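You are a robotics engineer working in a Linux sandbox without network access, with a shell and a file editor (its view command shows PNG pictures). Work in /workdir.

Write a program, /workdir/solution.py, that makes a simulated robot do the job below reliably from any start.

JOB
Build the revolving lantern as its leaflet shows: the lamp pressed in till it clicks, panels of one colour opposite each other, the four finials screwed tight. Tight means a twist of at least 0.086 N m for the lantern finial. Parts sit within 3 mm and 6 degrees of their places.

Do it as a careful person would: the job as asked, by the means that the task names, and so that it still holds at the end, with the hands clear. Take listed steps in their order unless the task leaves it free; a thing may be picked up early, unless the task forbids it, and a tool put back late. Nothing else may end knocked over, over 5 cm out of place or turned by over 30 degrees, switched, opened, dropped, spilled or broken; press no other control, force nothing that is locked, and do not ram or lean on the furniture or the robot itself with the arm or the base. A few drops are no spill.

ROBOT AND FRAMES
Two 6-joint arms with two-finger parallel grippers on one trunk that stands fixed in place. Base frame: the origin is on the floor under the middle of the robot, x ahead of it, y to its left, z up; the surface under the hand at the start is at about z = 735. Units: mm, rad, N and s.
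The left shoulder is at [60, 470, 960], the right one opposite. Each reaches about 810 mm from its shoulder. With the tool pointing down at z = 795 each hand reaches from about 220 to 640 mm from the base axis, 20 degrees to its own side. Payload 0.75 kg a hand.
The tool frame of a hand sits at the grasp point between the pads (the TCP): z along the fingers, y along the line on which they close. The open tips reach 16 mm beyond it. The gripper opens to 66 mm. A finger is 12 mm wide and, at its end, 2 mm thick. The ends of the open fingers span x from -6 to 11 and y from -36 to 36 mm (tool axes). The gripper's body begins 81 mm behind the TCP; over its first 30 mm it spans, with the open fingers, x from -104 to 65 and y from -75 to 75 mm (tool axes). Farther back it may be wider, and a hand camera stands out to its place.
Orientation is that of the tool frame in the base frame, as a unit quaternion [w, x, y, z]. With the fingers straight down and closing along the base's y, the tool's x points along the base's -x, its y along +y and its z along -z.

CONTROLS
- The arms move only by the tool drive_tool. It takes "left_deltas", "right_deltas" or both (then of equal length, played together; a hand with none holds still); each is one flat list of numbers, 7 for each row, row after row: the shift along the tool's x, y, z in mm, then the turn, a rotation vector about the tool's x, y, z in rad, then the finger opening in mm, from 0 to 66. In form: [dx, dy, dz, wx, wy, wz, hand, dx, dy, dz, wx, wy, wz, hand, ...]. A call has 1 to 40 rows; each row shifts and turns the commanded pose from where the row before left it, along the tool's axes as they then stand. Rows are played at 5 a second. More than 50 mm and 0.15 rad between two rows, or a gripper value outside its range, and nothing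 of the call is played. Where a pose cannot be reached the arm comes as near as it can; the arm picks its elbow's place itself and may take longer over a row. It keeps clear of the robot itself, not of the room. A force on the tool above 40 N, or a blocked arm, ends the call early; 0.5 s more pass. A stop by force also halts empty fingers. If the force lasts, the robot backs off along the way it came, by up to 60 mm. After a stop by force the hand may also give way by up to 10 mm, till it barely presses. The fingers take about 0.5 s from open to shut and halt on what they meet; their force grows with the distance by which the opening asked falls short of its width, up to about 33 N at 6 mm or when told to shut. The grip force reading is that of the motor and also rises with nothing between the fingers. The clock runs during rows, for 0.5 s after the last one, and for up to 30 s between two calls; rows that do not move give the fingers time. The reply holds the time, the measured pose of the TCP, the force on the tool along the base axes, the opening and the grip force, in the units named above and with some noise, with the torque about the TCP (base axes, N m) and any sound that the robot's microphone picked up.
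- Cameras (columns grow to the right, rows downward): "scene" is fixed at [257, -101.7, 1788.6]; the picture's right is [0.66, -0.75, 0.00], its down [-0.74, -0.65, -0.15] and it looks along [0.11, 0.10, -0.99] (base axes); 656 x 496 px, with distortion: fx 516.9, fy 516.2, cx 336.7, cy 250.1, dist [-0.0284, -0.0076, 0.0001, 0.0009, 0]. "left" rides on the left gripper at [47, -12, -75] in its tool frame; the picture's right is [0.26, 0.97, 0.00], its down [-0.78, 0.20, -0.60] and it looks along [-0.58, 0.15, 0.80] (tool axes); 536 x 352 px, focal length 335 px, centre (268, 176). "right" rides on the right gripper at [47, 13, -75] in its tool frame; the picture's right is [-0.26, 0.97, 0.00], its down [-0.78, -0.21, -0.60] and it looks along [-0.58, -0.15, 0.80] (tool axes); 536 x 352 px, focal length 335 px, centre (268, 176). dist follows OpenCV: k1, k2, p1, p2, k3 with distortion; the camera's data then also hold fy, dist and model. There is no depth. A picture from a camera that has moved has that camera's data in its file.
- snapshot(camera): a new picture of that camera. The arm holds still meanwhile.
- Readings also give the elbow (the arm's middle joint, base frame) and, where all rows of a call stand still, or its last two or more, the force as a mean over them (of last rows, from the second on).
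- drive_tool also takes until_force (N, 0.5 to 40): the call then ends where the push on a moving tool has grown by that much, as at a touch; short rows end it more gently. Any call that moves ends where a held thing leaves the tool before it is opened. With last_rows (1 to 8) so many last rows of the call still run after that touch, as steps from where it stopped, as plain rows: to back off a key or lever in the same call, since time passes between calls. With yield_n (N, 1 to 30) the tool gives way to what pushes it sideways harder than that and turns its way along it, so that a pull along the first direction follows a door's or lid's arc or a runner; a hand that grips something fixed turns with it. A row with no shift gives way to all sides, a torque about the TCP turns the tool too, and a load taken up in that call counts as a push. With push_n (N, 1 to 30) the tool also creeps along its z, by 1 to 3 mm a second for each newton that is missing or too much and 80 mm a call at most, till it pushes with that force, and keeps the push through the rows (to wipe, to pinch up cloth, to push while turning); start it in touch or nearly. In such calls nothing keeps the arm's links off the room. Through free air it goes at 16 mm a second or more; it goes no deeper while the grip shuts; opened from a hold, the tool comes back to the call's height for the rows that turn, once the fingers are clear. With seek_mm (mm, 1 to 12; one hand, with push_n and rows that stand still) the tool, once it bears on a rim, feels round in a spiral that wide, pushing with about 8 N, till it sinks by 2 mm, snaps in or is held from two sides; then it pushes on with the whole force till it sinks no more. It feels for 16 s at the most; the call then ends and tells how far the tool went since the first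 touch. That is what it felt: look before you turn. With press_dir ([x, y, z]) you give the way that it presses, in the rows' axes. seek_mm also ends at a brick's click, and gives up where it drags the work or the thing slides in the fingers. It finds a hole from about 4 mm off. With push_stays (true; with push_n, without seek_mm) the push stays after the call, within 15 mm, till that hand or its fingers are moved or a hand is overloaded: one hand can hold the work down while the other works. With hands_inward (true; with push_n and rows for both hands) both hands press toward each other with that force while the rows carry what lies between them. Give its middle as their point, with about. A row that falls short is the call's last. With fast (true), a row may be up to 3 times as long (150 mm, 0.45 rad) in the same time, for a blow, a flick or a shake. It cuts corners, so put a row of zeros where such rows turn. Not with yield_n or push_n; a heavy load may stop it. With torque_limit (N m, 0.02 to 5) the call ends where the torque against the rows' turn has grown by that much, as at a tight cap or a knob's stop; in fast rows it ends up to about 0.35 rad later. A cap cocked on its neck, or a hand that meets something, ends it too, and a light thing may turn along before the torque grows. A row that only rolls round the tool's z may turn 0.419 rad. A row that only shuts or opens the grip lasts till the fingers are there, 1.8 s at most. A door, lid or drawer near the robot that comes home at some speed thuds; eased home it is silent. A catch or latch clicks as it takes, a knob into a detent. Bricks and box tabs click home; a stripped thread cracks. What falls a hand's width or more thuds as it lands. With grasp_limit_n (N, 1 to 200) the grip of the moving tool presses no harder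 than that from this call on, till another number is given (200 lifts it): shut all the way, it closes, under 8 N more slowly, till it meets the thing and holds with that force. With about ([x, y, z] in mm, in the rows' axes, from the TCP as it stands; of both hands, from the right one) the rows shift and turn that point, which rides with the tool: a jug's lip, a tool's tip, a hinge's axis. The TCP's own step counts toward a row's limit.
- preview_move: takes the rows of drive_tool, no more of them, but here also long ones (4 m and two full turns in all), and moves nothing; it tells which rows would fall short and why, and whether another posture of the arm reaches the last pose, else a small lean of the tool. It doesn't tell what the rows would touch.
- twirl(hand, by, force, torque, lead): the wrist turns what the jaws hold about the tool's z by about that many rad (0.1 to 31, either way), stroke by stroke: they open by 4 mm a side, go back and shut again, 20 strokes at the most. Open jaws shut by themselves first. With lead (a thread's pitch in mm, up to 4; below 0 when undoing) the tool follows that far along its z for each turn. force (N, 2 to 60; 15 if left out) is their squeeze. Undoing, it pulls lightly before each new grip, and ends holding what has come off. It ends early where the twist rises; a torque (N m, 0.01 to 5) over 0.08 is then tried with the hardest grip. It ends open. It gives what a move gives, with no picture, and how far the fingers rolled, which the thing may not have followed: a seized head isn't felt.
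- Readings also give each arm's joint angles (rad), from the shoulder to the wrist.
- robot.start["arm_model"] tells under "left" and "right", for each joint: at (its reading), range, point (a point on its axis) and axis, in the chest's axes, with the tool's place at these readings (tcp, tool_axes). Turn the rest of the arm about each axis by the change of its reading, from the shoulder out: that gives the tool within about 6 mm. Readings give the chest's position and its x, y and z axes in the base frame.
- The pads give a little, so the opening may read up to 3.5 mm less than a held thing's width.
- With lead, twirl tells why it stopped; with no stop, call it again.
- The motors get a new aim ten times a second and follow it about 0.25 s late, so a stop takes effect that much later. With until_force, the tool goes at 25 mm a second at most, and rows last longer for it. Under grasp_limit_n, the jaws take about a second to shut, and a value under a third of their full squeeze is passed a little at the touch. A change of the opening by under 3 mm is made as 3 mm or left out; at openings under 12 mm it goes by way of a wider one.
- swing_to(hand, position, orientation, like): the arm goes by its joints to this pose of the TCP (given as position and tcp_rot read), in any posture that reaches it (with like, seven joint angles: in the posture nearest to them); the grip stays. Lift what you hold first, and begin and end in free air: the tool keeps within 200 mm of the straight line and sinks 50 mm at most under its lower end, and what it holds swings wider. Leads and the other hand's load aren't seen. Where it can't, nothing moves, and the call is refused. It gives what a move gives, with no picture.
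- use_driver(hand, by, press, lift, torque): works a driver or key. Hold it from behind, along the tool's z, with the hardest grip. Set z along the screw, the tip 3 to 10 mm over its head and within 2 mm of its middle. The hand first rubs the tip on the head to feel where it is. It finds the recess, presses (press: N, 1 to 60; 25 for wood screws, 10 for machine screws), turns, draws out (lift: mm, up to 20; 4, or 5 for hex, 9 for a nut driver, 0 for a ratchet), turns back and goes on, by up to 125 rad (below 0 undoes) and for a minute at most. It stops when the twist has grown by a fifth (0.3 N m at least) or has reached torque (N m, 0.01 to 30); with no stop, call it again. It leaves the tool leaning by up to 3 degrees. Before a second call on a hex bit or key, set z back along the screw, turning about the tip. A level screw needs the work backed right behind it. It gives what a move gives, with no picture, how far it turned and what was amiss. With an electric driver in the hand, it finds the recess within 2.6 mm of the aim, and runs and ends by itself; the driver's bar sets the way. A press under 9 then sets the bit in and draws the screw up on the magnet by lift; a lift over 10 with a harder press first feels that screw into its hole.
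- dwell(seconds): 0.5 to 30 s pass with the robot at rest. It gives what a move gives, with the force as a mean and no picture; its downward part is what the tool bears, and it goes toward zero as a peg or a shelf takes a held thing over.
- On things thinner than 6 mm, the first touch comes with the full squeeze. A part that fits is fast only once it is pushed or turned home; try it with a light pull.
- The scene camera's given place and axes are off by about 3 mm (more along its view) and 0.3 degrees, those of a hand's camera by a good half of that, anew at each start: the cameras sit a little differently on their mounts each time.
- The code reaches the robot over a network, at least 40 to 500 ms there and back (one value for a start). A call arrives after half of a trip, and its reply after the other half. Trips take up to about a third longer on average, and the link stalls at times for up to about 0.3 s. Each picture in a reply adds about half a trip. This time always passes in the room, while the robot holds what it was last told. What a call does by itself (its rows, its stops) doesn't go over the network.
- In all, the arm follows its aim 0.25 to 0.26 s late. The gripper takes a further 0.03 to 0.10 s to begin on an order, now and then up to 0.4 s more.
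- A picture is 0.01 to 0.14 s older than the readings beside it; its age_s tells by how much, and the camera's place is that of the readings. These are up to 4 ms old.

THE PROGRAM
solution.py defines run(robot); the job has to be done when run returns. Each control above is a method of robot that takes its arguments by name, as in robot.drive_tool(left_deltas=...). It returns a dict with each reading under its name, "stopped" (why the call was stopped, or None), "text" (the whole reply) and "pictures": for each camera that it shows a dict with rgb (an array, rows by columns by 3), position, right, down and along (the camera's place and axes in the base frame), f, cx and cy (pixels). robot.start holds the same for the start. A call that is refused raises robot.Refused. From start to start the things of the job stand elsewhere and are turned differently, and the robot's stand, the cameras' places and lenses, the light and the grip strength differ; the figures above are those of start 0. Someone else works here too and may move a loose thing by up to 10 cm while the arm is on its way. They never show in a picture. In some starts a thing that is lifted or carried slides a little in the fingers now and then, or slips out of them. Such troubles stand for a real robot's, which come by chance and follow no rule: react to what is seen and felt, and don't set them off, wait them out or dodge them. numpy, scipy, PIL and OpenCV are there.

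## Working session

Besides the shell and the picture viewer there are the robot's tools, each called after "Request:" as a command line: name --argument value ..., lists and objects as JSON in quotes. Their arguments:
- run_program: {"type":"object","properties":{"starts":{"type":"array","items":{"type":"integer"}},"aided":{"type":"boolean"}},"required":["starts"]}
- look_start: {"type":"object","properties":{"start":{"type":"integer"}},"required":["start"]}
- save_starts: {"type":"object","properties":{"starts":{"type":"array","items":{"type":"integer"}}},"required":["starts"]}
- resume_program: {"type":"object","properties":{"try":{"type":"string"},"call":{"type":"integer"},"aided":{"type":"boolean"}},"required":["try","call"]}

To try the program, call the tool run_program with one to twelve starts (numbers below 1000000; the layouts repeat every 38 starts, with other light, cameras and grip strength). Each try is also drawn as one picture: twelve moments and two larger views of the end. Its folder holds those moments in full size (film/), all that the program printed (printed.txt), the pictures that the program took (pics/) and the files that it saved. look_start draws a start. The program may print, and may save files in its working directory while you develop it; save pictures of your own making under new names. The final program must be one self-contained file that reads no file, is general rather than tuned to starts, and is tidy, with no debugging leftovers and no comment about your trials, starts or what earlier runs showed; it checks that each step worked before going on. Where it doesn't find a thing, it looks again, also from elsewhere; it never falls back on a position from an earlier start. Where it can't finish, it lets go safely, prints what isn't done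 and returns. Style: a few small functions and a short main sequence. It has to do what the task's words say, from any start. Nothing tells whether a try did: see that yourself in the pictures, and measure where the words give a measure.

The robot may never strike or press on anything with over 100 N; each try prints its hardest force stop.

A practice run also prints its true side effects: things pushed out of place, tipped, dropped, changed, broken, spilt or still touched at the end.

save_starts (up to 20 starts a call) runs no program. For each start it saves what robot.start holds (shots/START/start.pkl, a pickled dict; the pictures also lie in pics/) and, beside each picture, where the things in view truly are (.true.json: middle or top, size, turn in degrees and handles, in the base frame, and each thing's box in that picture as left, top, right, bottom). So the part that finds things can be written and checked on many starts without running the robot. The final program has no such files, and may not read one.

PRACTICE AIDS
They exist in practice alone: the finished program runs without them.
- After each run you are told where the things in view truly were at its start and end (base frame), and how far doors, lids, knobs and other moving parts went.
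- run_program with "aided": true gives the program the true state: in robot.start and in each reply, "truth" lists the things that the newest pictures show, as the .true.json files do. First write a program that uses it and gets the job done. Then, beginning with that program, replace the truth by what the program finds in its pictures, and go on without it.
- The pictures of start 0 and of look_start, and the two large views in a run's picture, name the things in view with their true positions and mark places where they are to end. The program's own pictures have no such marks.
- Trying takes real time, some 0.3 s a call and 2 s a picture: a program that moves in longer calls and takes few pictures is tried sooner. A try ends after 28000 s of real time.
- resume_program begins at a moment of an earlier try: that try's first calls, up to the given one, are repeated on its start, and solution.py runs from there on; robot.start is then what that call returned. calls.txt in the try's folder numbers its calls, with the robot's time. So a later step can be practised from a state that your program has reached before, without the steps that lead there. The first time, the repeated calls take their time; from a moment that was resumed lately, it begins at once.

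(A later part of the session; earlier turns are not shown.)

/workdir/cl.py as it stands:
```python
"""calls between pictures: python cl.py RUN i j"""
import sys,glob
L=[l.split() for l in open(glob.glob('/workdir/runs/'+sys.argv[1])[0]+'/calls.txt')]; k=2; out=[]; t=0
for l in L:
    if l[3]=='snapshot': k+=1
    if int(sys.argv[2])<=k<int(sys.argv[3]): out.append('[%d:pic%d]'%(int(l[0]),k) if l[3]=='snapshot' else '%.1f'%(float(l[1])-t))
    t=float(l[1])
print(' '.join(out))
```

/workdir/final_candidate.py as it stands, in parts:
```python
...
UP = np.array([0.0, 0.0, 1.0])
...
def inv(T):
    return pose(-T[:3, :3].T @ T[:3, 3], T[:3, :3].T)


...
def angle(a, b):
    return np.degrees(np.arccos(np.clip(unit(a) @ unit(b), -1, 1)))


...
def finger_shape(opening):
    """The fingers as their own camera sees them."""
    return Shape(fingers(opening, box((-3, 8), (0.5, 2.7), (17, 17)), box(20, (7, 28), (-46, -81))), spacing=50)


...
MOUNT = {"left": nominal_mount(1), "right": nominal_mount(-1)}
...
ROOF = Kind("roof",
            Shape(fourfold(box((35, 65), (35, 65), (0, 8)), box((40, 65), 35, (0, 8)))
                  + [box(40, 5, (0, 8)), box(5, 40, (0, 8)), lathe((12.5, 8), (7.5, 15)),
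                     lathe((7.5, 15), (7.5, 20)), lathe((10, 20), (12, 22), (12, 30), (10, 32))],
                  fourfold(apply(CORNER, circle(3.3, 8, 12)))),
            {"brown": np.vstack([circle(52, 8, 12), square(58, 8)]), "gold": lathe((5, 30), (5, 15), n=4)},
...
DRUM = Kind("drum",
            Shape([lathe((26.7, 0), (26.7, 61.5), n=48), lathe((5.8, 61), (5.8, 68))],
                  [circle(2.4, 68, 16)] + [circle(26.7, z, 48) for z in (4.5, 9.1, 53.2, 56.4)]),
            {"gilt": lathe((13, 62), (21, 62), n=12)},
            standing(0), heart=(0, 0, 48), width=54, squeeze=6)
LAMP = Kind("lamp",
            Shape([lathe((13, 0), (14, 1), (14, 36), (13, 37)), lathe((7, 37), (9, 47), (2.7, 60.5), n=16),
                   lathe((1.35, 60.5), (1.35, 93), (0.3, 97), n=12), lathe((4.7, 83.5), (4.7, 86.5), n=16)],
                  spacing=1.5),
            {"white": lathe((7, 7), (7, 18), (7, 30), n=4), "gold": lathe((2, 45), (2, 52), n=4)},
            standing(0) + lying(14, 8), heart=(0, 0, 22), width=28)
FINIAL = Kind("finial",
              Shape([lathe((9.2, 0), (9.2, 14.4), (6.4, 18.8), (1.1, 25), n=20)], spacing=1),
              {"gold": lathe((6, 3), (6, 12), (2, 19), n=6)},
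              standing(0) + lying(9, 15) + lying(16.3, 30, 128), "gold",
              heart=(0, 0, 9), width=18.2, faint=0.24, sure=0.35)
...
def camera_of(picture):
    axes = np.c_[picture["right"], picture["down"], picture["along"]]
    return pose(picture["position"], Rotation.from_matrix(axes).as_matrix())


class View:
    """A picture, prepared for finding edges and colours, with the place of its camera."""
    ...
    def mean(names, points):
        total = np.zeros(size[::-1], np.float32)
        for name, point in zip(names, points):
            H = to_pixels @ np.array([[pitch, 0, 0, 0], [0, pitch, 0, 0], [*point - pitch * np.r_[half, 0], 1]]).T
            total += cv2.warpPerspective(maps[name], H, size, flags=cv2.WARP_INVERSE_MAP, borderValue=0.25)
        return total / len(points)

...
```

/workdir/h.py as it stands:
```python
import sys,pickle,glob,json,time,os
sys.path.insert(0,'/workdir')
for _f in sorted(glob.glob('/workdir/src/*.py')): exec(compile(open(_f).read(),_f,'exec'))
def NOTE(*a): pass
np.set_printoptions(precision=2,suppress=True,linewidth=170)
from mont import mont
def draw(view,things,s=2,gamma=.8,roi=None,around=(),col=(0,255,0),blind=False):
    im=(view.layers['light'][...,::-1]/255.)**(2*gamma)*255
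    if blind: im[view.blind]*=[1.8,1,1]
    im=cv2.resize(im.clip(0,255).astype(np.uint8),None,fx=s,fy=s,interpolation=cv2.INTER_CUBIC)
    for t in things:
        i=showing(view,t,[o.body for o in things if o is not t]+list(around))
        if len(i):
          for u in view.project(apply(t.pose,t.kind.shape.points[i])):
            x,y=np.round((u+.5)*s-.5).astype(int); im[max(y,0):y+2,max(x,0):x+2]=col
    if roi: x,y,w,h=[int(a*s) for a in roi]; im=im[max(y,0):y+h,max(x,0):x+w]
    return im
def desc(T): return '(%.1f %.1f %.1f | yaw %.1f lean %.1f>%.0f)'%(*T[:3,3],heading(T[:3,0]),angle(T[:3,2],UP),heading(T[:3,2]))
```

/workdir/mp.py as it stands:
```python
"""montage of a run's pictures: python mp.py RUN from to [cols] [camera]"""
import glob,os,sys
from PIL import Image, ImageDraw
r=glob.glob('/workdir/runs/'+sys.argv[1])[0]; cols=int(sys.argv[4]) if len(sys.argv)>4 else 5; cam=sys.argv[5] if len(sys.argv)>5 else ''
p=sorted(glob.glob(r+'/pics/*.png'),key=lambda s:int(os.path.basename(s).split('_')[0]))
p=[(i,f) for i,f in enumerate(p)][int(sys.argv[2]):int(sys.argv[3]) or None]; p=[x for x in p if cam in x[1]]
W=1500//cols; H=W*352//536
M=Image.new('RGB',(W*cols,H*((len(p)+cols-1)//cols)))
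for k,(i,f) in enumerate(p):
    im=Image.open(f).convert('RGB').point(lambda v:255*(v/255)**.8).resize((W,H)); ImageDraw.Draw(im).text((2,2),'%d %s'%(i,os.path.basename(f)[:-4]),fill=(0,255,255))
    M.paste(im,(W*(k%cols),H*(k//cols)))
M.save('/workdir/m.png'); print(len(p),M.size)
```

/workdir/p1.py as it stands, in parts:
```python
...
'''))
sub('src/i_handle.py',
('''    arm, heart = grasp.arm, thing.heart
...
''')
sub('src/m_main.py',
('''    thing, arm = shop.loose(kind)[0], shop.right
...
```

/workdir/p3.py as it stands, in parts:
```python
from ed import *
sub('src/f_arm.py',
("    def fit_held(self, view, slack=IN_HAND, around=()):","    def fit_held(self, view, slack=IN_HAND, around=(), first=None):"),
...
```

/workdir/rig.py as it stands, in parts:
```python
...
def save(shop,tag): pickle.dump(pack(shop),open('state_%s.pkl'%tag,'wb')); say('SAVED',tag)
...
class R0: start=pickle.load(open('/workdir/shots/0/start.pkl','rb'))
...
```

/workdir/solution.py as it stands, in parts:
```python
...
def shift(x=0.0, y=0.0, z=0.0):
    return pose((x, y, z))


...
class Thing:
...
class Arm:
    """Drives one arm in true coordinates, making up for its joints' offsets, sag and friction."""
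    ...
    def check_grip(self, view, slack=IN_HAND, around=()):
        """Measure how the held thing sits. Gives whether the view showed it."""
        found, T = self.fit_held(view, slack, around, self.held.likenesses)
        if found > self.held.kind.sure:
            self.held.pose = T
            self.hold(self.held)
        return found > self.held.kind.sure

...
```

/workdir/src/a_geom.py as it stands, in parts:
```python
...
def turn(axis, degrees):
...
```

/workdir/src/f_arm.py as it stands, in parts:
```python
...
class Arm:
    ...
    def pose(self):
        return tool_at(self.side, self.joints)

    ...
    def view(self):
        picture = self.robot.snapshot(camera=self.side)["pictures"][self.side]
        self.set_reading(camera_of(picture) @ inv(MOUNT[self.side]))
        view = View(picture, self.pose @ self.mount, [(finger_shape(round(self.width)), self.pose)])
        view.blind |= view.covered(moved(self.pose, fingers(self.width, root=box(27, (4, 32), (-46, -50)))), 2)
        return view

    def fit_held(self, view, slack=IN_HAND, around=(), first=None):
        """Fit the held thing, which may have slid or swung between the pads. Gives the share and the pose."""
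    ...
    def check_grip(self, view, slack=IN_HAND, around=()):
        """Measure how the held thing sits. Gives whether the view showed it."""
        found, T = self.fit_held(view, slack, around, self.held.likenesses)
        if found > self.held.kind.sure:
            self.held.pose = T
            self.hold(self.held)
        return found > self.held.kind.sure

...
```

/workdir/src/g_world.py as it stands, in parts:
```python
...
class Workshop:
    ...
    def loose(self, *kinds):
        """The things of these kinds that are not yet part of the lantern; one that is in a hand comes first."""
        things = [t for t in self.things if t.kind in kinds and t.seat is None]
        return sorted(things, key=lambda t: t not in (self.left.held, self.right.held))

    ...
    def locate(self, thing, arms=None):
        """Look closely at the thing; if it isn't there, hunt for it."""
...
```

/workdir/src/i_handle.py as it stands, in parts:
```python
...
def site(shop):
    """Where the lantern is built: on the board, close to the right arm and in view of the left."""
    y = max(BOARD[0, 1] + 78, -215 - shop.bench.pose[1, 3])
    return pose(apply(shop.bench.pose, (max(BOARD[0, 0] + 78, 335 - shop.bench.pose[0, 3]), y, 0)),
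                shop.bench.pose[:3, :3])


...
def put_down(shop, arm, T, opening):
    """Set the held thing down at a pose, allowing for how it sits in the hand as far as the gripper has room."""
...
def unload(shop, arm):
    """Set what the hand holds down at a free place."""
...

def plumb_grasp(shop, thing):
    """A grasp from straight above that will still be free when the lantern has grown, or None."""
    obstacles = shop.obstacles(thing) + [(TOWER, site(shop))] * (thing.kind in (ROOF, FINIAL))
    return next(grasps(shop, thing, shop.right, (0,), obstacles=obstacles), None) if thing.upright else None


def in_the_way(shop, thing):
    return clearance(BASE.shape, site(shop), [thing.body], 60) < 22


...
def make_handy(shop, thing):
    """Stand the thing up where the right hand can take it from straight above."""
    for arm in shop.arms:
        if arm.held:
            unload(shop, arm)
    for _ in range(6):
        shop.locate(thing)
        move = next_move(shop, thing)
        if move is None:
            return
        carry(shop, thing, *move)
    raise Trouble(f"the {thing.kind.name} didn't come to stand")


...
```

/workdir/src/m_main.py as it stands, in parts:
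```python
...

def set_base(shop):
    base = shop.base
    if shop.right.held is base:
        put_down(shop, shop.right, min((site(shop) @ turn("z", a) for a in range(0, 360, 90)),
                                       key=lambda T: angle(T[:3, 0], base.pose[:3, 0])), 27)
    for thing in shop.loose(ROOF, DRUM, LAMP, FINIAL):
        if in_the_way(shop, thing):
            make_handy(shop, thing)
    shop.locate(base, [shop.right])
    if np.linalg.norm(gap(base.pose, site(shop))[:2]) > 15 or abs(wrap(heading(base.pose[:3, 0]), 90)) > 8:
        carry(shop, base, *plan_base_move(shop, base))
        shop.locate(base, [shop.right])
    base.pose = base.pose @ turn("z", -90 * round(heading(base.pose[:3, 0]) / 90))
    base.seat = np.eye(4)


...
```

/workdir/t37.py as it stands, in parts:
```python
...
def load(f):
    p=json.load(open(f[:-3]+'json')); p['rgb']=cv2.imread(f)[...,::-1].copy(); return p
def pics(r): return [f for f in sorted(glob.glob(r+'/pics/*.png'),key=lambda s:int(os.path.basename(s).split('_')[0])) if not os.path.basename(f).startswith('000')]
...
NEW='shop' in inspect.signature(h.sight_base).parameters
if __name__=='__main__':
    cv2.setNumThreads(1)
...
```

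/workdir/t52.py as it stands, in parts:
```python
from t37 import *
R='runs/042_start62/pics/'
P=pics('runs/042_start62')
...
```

View /workdir/m.png

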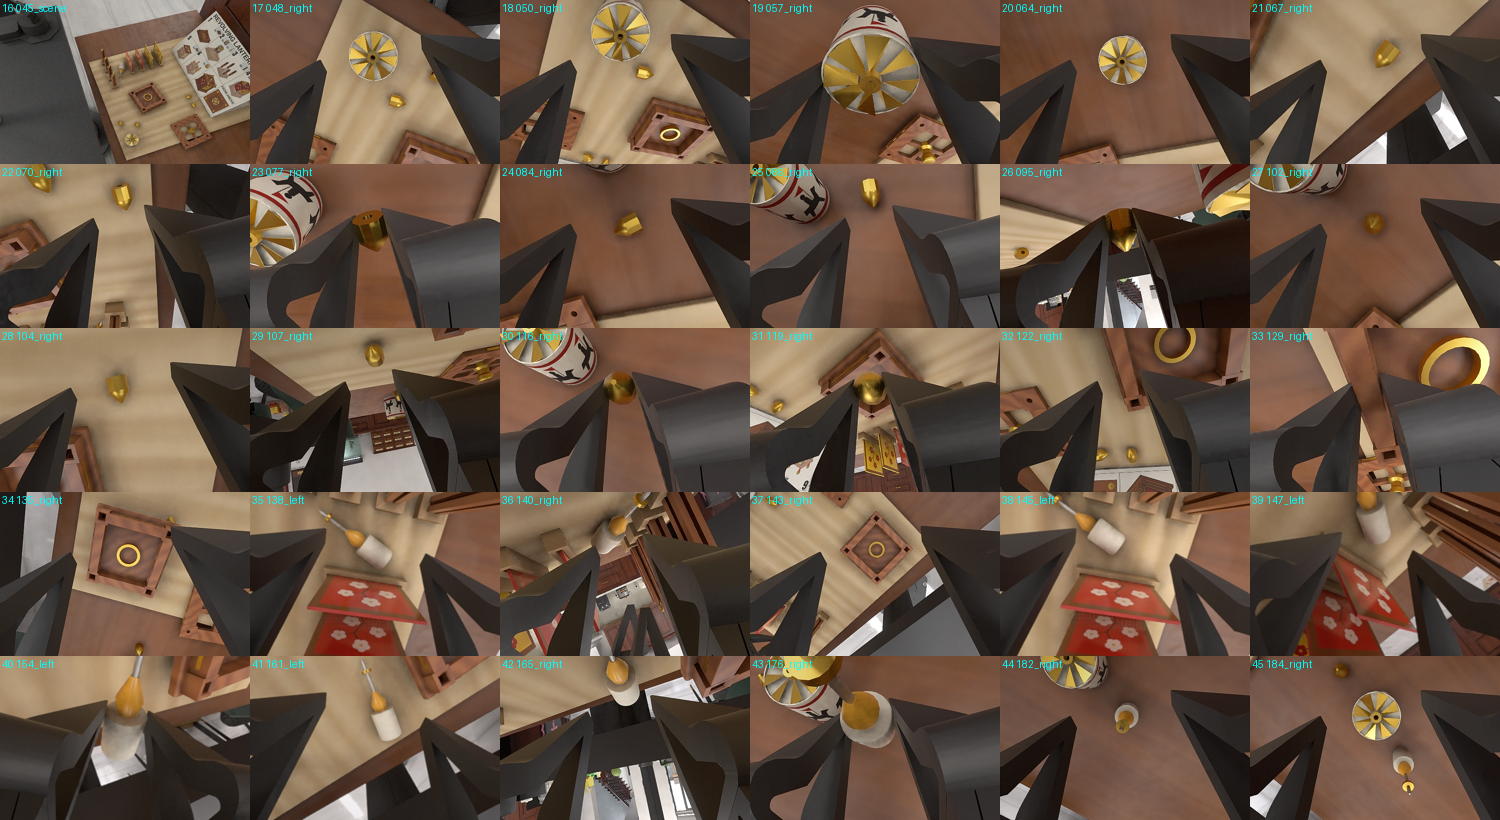

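```bash
cd /workdir
cat > t54.py <<'EOF'
from t37 import *
# in-hand pictures of finials at put_down: share of the tip-toward-wrist pose and of the flipped one
def job(a):
    r,f,i=a; p=load(f); tool=camera_of(p)@inv(MOUNT['right']); v=View(p,camera_of(p),[(finger_shape(17),tool)])
    g=v.colours['gold'][60:150,225:295].mean()
    return r,f,i,g,angle(tool[:3,2],-UP),tool[:3,3]
if __name__=='__main__':
    A=[(r,f,i+3) for r in ('runs/042_start60','runs/042_start62','runs/045_start100','runs/045_start76') for i,f in enumerate(pics(r)[:110]) if 'right' in f and i>13]
    ims=[]
    with mp.Pool(2) as pool:
        for r,f,i,g,t,x in pool.imap(job,A):
            if g>.2 and 30<t<60 and x[2]<830:
                im=cv2.imread(f)[20:200,170:350]; im=(255*(im/255)**.7).astype(np.uint8); cv2.putText(im,'%s %d'%(r[-3:],i),(2,14),0,.5,(255,255,0)); ims.append(im)
    while len(ims)%8: ims.append(0*ims[0])
    cv2.imwrite('m.png',np.vstack([np.hstack(ims[k:k+8]) for k in range(0,len(ims),8)]))
EOF
python t54.py; grep -h "NOTE grip finial" runs/041*/log.txt | cut -c1-150 | head -5
```

```text
[60 148s] NOTE grip finial 0.78 [ 0.12 -0.63 -1.19  0.11  0.23 -0.48] [0.3 0.6 1.2] [-5.1, -0.4, 2.0]
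[74 176s] NOTE grip finial 0.78 [ 0.   -0.9   0.12  0.26  0.28 -0.07] [ 0.7  0.7 -0.1] [7.8, -0.3, -4.9]
[90 208s] NOTE grip finial 0.76 [ 0.79 -0.97  1.46  0.02 -1.47  0.21] [ 1.1 -0.5 -1.4] [0.1, -1.4, 1.7]
[152 319s] NOTE grip finial 0.74 [-2.59 -0.74 -0.62  0.11  0.28 -1.15] [-2.3  1.4  0.6] [5.1, 2.4, -2.8]
[166 346s] NOTE grip finial 0.78 [-0.06 -0.81  0.56  0.5  -0.76 -0.42] [ 0.3  1.  -0.2] [7.8, -1.3, -3.6]
```

View /workdir/m.png

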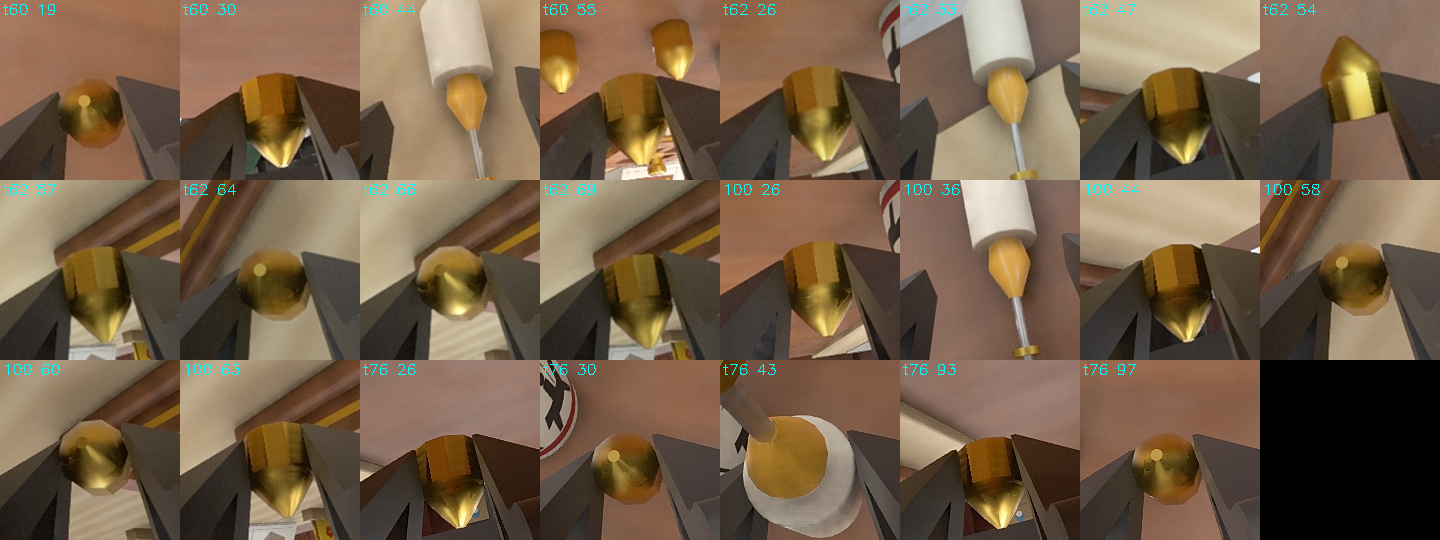

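```bash
cd /workdir && cat > t55.py <<'EOF'
from t37 import *
# find the right-camera pictures during screwing that are followed by a high look (recovery)
for r in ('runs/045_start109','runs/045_start74'):
    P=pics(r); Z=[(i+3,os.path.basename(f),json.load(open(f[:-3]+'json'))['position'][2]) for i,f in enumerate(P)]
    s=''
    for i,n,z in Z[-125:]:
        s+=('L' if 'left' in n else '%d:%d'%(i,z))+' '
    print(r,s)
EOF
python t55.py
```

```text
runs/045_start109 L 147:1054 148:1162 149:1082 L 151:1053 L 153:1054 L 155:1044 L 157:1004 L 159:1054 160:1163 161:1081 L 163:1060 L 165:1060 L 167:1050 L 169:1009 L 171:1053 172:1160 173:1081 L 175:1056 L 177:1056 L 179:1048 L 181:1007 182:1021 183:911 184:1034 L 186:1010 L 188:1000 L 190:1050 191:878 192:899 193:1021 L 195:997 L 197:987 L 199:990 200:990 201:992 202:991 203:992 204:992 205:988 206:990 207:1027 208:1141 209:876 210:896 211:1018 L 213:996 L 215:987 L 217:988 218:991 219:989 220:990 221:992 222:990 223:989 224:991 225:988 226:988 227:988 228:1030 229:1152 230:875 231:898 232:1024 L 234:996 L 236:988 L 238:990 239:991 240:991 241:989 242:989 243:990 244:989 245:988 246:987 247:1150 248:1036 249:989 250:987 251:1032 252:1147 253:878 254:897 255:1026 L 257:997 L 259:989 L 261:986 262:988 263:991 264:990 265:992 266:990 267:991 268:988 269:1029 270:1142 
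runs/045_start74 L 137:1046 L 139:1006 L 141:1052 142:1157 143:1083 L 145:1062 L 147:1063 L 149:1052 L 151:1013 L 153:1048 154:1153 155:1083 L 157:1060 L 159:1061 L 161:1050 L 163:1010 L 165:1052 166:1159 167:1085 L 169:1058 L 171:1058 L 173:1047 L 175:1007 176:1001 177:924 178:1036 L 180:1009 L 182:1001 L 184:1050 185:891 186:902 187:1023 L 189:998 L 191:989 L 193:984 194:982 195:982 196:984 197:983 198:984 199:984 200:982 201:1033 202:1153 203:890 204:904 205:1023 L 207:997 L 209:989 L 211:982 212:983 213:984 214:984 215:983 216:984 217:984 218:984 219:982 220:1027 221:1147 222:891 223:901 224:1027 L 226:999 L 228:992 L 230:979 231:1143 232:1029 233:982 234:985 235:983 236:983 237:982 238:985 239:985 240:984 241:1030 242:1154 243:889 244:901 245:1022 L 247:997 L 249:988 L 251:982 252:983 253:984 254:982 255:983 256:984 257:983 258:983 259:1028 260:1152 
```

```bash
cd /workdir && python mp.py 045_start109 243 252 5; cp m.png m45.png; python mp.py 045_start74 226 235 5; python -c "
from PIL import Image
a,b=Image.open('m45.png'),Image.open('m.png'); m=Image.new('RGB',(a.width,a.height+b.height)); m.paste(a,(0,0)); m.paste(b,(0,a.height)); m.save('m.png')"; python cl.py 045_start109 243 252; python cl.py 045_start74 228 235
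```

```text
9 (1500, 394)
9 (1500, 394)
[949:pic243] 1.0 0.8 1.2 0.9 12.2 1.0 3.0 [957:pic244] 0.9 0.9 1.2 0.8 13.8 1.5 3.0 [965:pic245] 1.3 0.9 7.7 1.0 2.0 [971:pic246] 1.4 1.6 2.0 [975:pic247] 4.3 [977:pic248] 1.8 1.1 0.8 [981:pic249] 0.9 0.9 1.2 0.8 1.4 0.8 0.8 0.8 1.0 1.0 0.8 0.8 0.8 1.0 1.1 [997:pic250] 0.9 0.8 0.9 1.2 0.8 1.3 0.8 0.9 0.8 1.0 1.0 [1009:pic251] 2.2
[881:pic228] [882:pic229] 1.7 3.8 1.1 3.2 [887:pic230] 1.4 1.6 2.1 [891:pic231] 4.1 [893:pic232] 1.8 1.1 0.8 [897:pic233] 1.0 0.9 0.9 1.3 0.8 4.3 1.1 3.1 [906:pic234] 1.0 0.9 0.9 1.3 0.8 5.3 1.1 3.0
```

View /workdir/m.png

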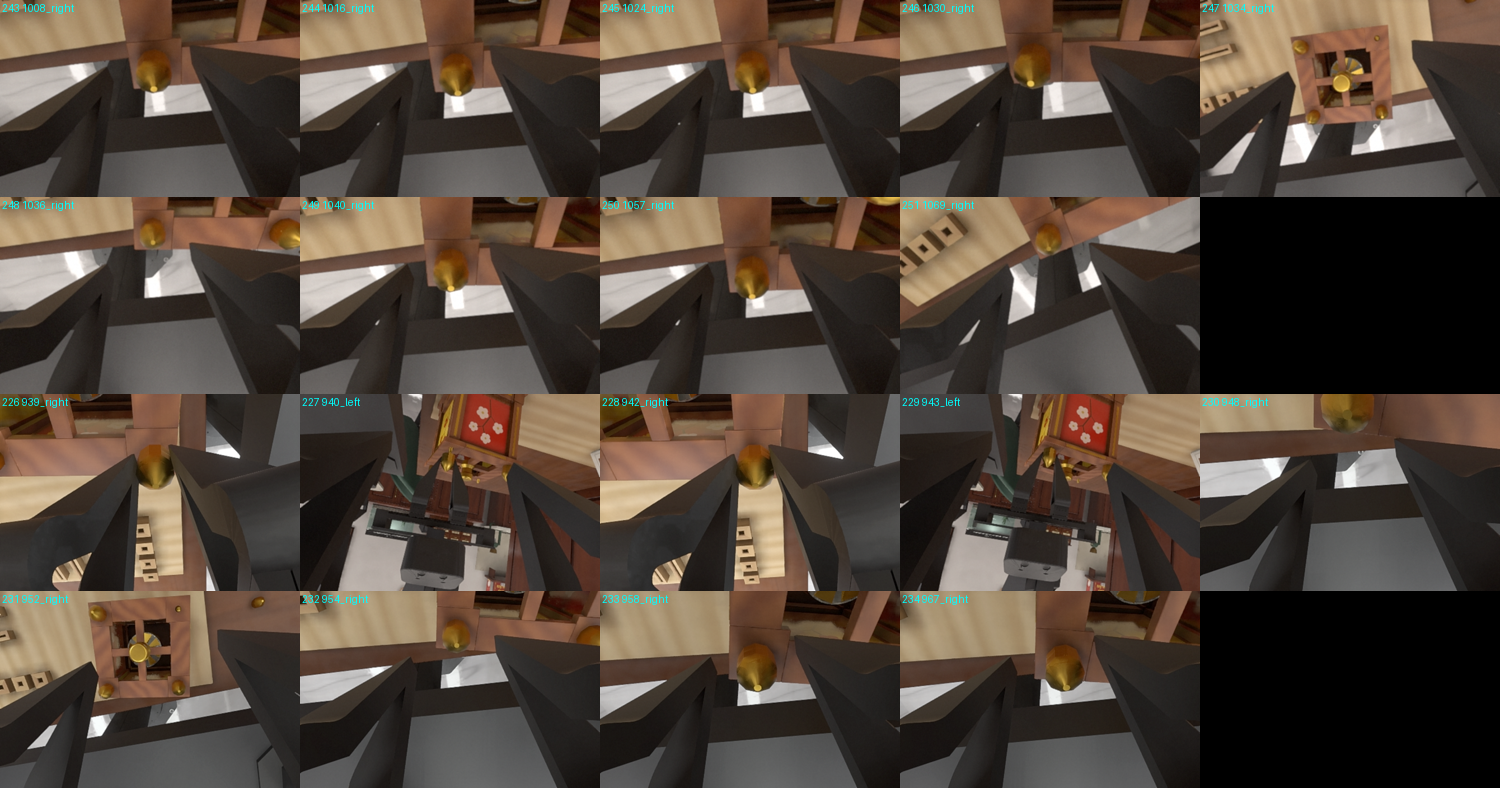

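```bash
cd /workdir && python - <<'EOF'
def sub(p,a,b):
    s=open(p).read(); assert s.count(a)==1,(p,a); open(p,'w').write(s.replace(a,b))
sub('src/f_arm.py','''        """Measure how the held thing sits. Gives whether the view showed it."""
        found, T = self.fit_held(view, slack, around, self.held.likenesses)
''','''        """Measure how the held thing sits, and which way round unless it is seen end on. Gives whether it showed."""
        sidelong = 35 < angle(self.held.pose[:3, 2], view.camera[:3, 3] - self.held.heart) < 145
        found, T = self.fit_held(view, slack, around, self.held.likenesses if sidelong else None)
''')
sub('src/i_handle.py','''def plumb_grasp(shop, thing):''','''def empty_hands(shop):
    for arm in shop.arms:
        if arm.held:
            unload(shop, arm)


def plumb_grasp(shop, thing):''')
sub('src/i_handle.py','''    for arm in shop.arms:
        if arm.held:
            unload(shop, arm)
    for _ in range(6):''','''    empty_hands(shop)
    for _ in range(6):''')
sub('src/m_main.py','''def set_base(shop):
    base = shop.base
    if shop.right.held is base:
        put_down(shop, shop.right, min((site(shop) @ turn("z", a) for a in range(0, 360, 90)),
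                                       key=lambda T: angle(T[:3, 0], base.pose[:3, 0])), 27)
    for thing in shop.loose(ROOF, DRUM, LAMP, FINIAL):
        if in_the_way(shop, thing):
            make_handy(shop, thing)
''','''def clear_site(shop):
    """Take away what lies where the base is to stand, also a part that has fallen there."""
    empty_hands(shop)
    for thing in shop.loose(ROOF, DRUM, LAMP, FINIAL):
        if thing.astray:
            shop.locate(thing)
        if in_the_way(shop, thing):
            make_handy(shop, thing)


def set_base(shop):
    base = shop.base
    if shop.right.held is base:
        put_down(shop, shop.right, min((site(shop) @ turn("z", a) for a in range(0, 360, 90)),
                                       key=lambda T: angle(T[:3, 0], base.pose[:3, 0])), 27)
    clear_site(shop)
''')
EOF
sed -n '/^def angle/,/^$/p' src/a_geom.py; sed -n 62,124p src/g_world.py; python build.py; python lint.py | grep -v "unused local"
```

```text
def angle(a, b):
    return np.degrees(np.arccos(np.clip(unit(a) @ unit(b), -1, 1)))
    def raised(self, arm, q, height):
        """The posture q with the tool lifted to a height, and drawn in as far as that needs."""
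        T = tool_at(arm.side, q)
        inward = unit((SHOULDER[arm.side] - T[:3, 3]) * (1, 1, 0))
        options = (arm.solve(pose(UP * (height - T[2, 3]) + inward * d) @ T) for d in range(0, 200, 15))
        return q if height <= T[2, 3] else next((o for o in options if o is not None), q)

    def route(self, arm, goal, obstacles):
        start = arm.joints
        ends = [(tool_at(arm.side, q)[:3, 3], self.room(arm, q, obstacles)) for q in (start, goal)]

        def clear(q, margin):
            here = tool_at(arm.side, q)[:3, 3]
            need = min(margin, *(room - 2 + margin / 160 * np.linalg.norm(here - end) for end, room in ends))
            return self.room(arm, q, obstacles) > need

        def stepped_out(q):
            options = [arm.solve(pose(step) @ tool_at(arm.side, q)) for step in circle(25, 20, 8)]
            return max([q] + [o for o in options if o is not None], key=lambda o: self.room(arm, o, obstacles))

        for margin, detour in ((16, False), (12, True), (6, False), (6, True)):
            first, last = map(stepped_out, (start, goal)) if detour else (start, goal)
            for height in (0, 830, 870, 910, 950, 1000, 1050, 1110):
                stations = [start, first, self.raised(arm, first, height), self.raised(arm, last, height), last, goal]
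                path = joint_path(arm.side, stations)
                if all(clear(q, margin) for a, b in zip([start] + path, path) for q in ((a + b) / 2, b)):
                    return path
        return None

    def travel(self, arm, T, opening=None, rest=0):
        """Take the tool to a pose by a free way; the other arm makes room if it has to."""
        goal, other = arm.solve(T, -0.02), self.other(arm)
        if goal is None:
            raise Trouble(f"the {arm.side} arm can't reach {T[:3, 3].round()}")
        if opening is not None:
            arm.opening = opening
        path = None
        if other.held or self.room(arm, goal, other.bodies()) > 25:
            path = self.route(arm, goal, self.obstacles() + other.bodies())
        if path is None and T is not PARKED[arm.side]:
            self.park(other)
            path = self.route(arm, goal, self.obstacles() + other.bodies())
        if path is None:
            raise Trouble(f"no free way for the {arm.side} arm")
        arm.follow(path, rest=rest)

    def park(self, *arms):
        for arm in arms:
            if np.linalg.norm(gap(arm.pose, PARKED[arm.side])[:3]) > 40:
                self.travel(arm, PARKED[arm.side])

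    # -- looking

    def out_of_sight(self, arm):
        """A resting pose in which the arm hides little of the work place from the scene camera."""
        def hidden(T):
            eye = self.robot.start["pictures"]["scene"]["position"]
            return sum(shape.hides(apply(inv(at), WORK_PLACE), apply(inv(at), eye)).mean()
                       for shape, at in arm.bodies(arm.solve(T)))

        return min(PARKED[arm.side], TUCKED[arm.side], key=hidden)

    def scene_view(self):
2004 lines; longest 120
unused globals {'run'}
unused methods []
long lines []
```

```bash
cd /workdir && python mp.py 045_start76 46 100 9
```

```text
54 (1494, 654)
```

View /workdir/m.png

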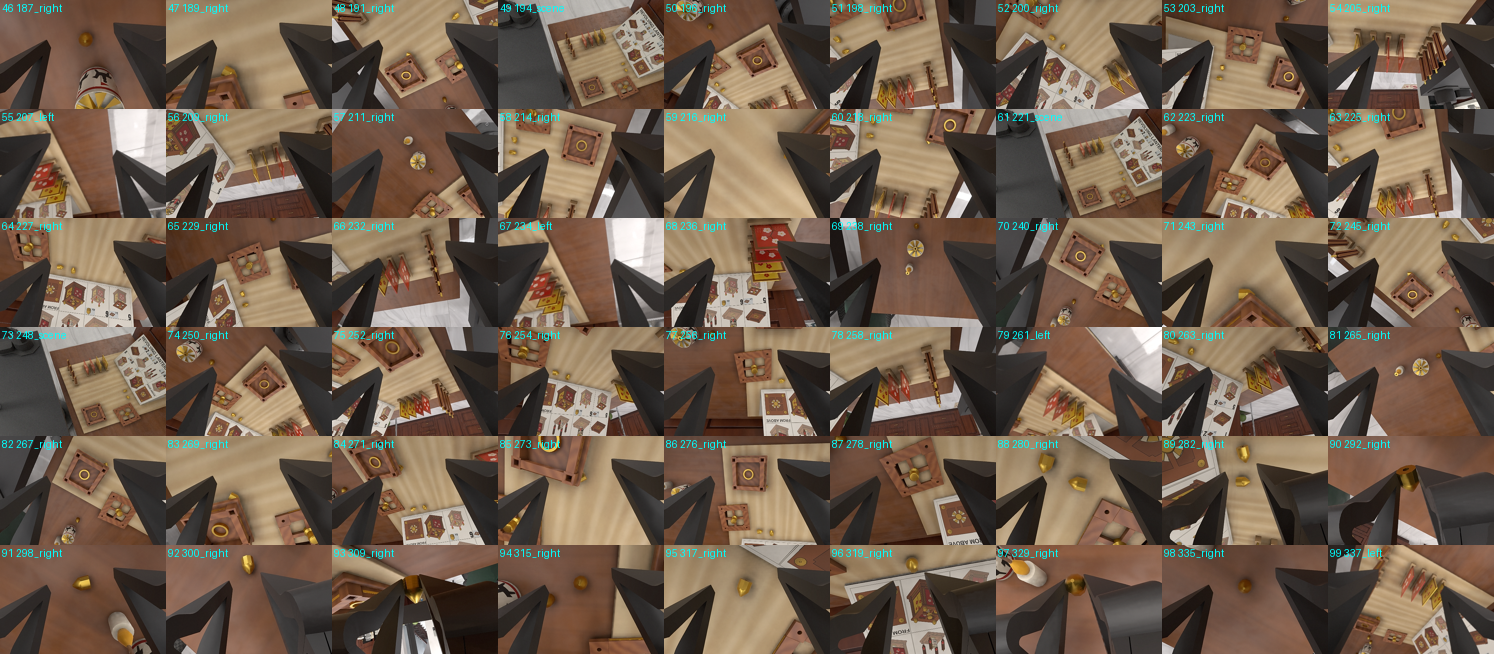

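```bash
cd /workdir && cat > t56.py <<'EOF'
from t37 import *
for r,i,tilt in (('042_start60',19,45),('042_start62',64,45),('045_start100',58,45),('045_start76',30,45),('045_start76',97,45),('045_start76',26,-45),('042_start62',47,-45)):
    f=pics('runs/'+r)[i-3]
    class Rb:
        start=R0.start
        def snapshot(s,camera): return {'pictures':{camera:load(f)}}
    out=[]
    for flip in (0,1):
        arm=Arm(Rb(),'right'); arm.width=17
        arm.held=Thing(FINIAL,np.eye(4)); arm.grip=shift(z=12)@turn('y',180-tilt)@shift(z=-9)
        right_axis=arm.grip[:3,2]
        if flip: arm.grip=arm.grip@shift(z=18)@turn('y',180)
        v=arm.view(); ok=arm.check_grip(v)
        out.append((bool(ok),round(angle(arm.grip[:3,2],right_axis)),round(angle(arm.held.pose[:3,2],v.camera[:3,3]-arm.held.heart))))
    print(r,i,'believed right:',out[0],'believed flipped:',out[1])
EOF
python t56.py; cp solution.py old/solution_046.py; cp -r src old/src046; diff old/solution_045.py solution.py
```

```text
042_start60 19 believed right: (True, 2, 16) believed flipped: (True, 175, 167)
042_start62 64 believed right: (True, 2, 17) believed flipped: (True, 176, 165)
045_start100 58 believed right: (True, 2, 19) believed flipped: (True, 176, 164)
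045_start76 30 believed right: (True, 3, 17) believed flipped: (True, 176, 166)
045_start76 97 believed right: (True, 1, 18) believed flipped: (True, 177, 165)
045_start76 26 believed right: (True, 2, 74) believed flipped: (False, 180, 107)
042_start62 47 believed right: (True, 1, 72) believed flipped: (True, 1, 72)
721,722c721,723
<         """Measure how the held thing sits. Gives whether the view showed it."""
<         found, T = self.fit_held(view, slack, around, self.held.likenesses)
---
>         """Measure how the held thing sits, and which way round unless it is seen end on. Gives whether it showed."""
>         sidelong = 35 < angle(self.held.pose[:3, 2], view.camera[:3, 3] - self.held.heart) < 145
>         found, T = self.fit_held(view, slack, around, self.held.likenesses if sidelong else None)
1401a1403,1408
> def empty_hands(shop):
>     for arm in shop.arms:
>         if arm.held:
>             unload(shop, arm)
> 
> 
1422,1424c1429
<     for arm in shop.arms:
<         if arm.held:
<             unload(shop, arm)
---
>     empty_hands(shop)
1831a1837,1846
> def clear_site(shop):
>     """Take away what lies where the base is to stand, also a part that has fallen there."""
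>     empty_hands(shop)
>     for thing in shop.loose(ROOF, DRUM, LAMP, FINIAL):
>         if thing.astray:
>             shop.locate(thing)
>         if in_the_way(shop, thing):
>             make_handy(shop, thing)
> 
> 
1837,1839c1852
<     for thing in shop.loose(ROOF, DRUM, LAMP, FINIAL):
<         if in_the_way(shop, thing):
<             make_handy(shop, thing)
---
>     clear_site(shop)
```

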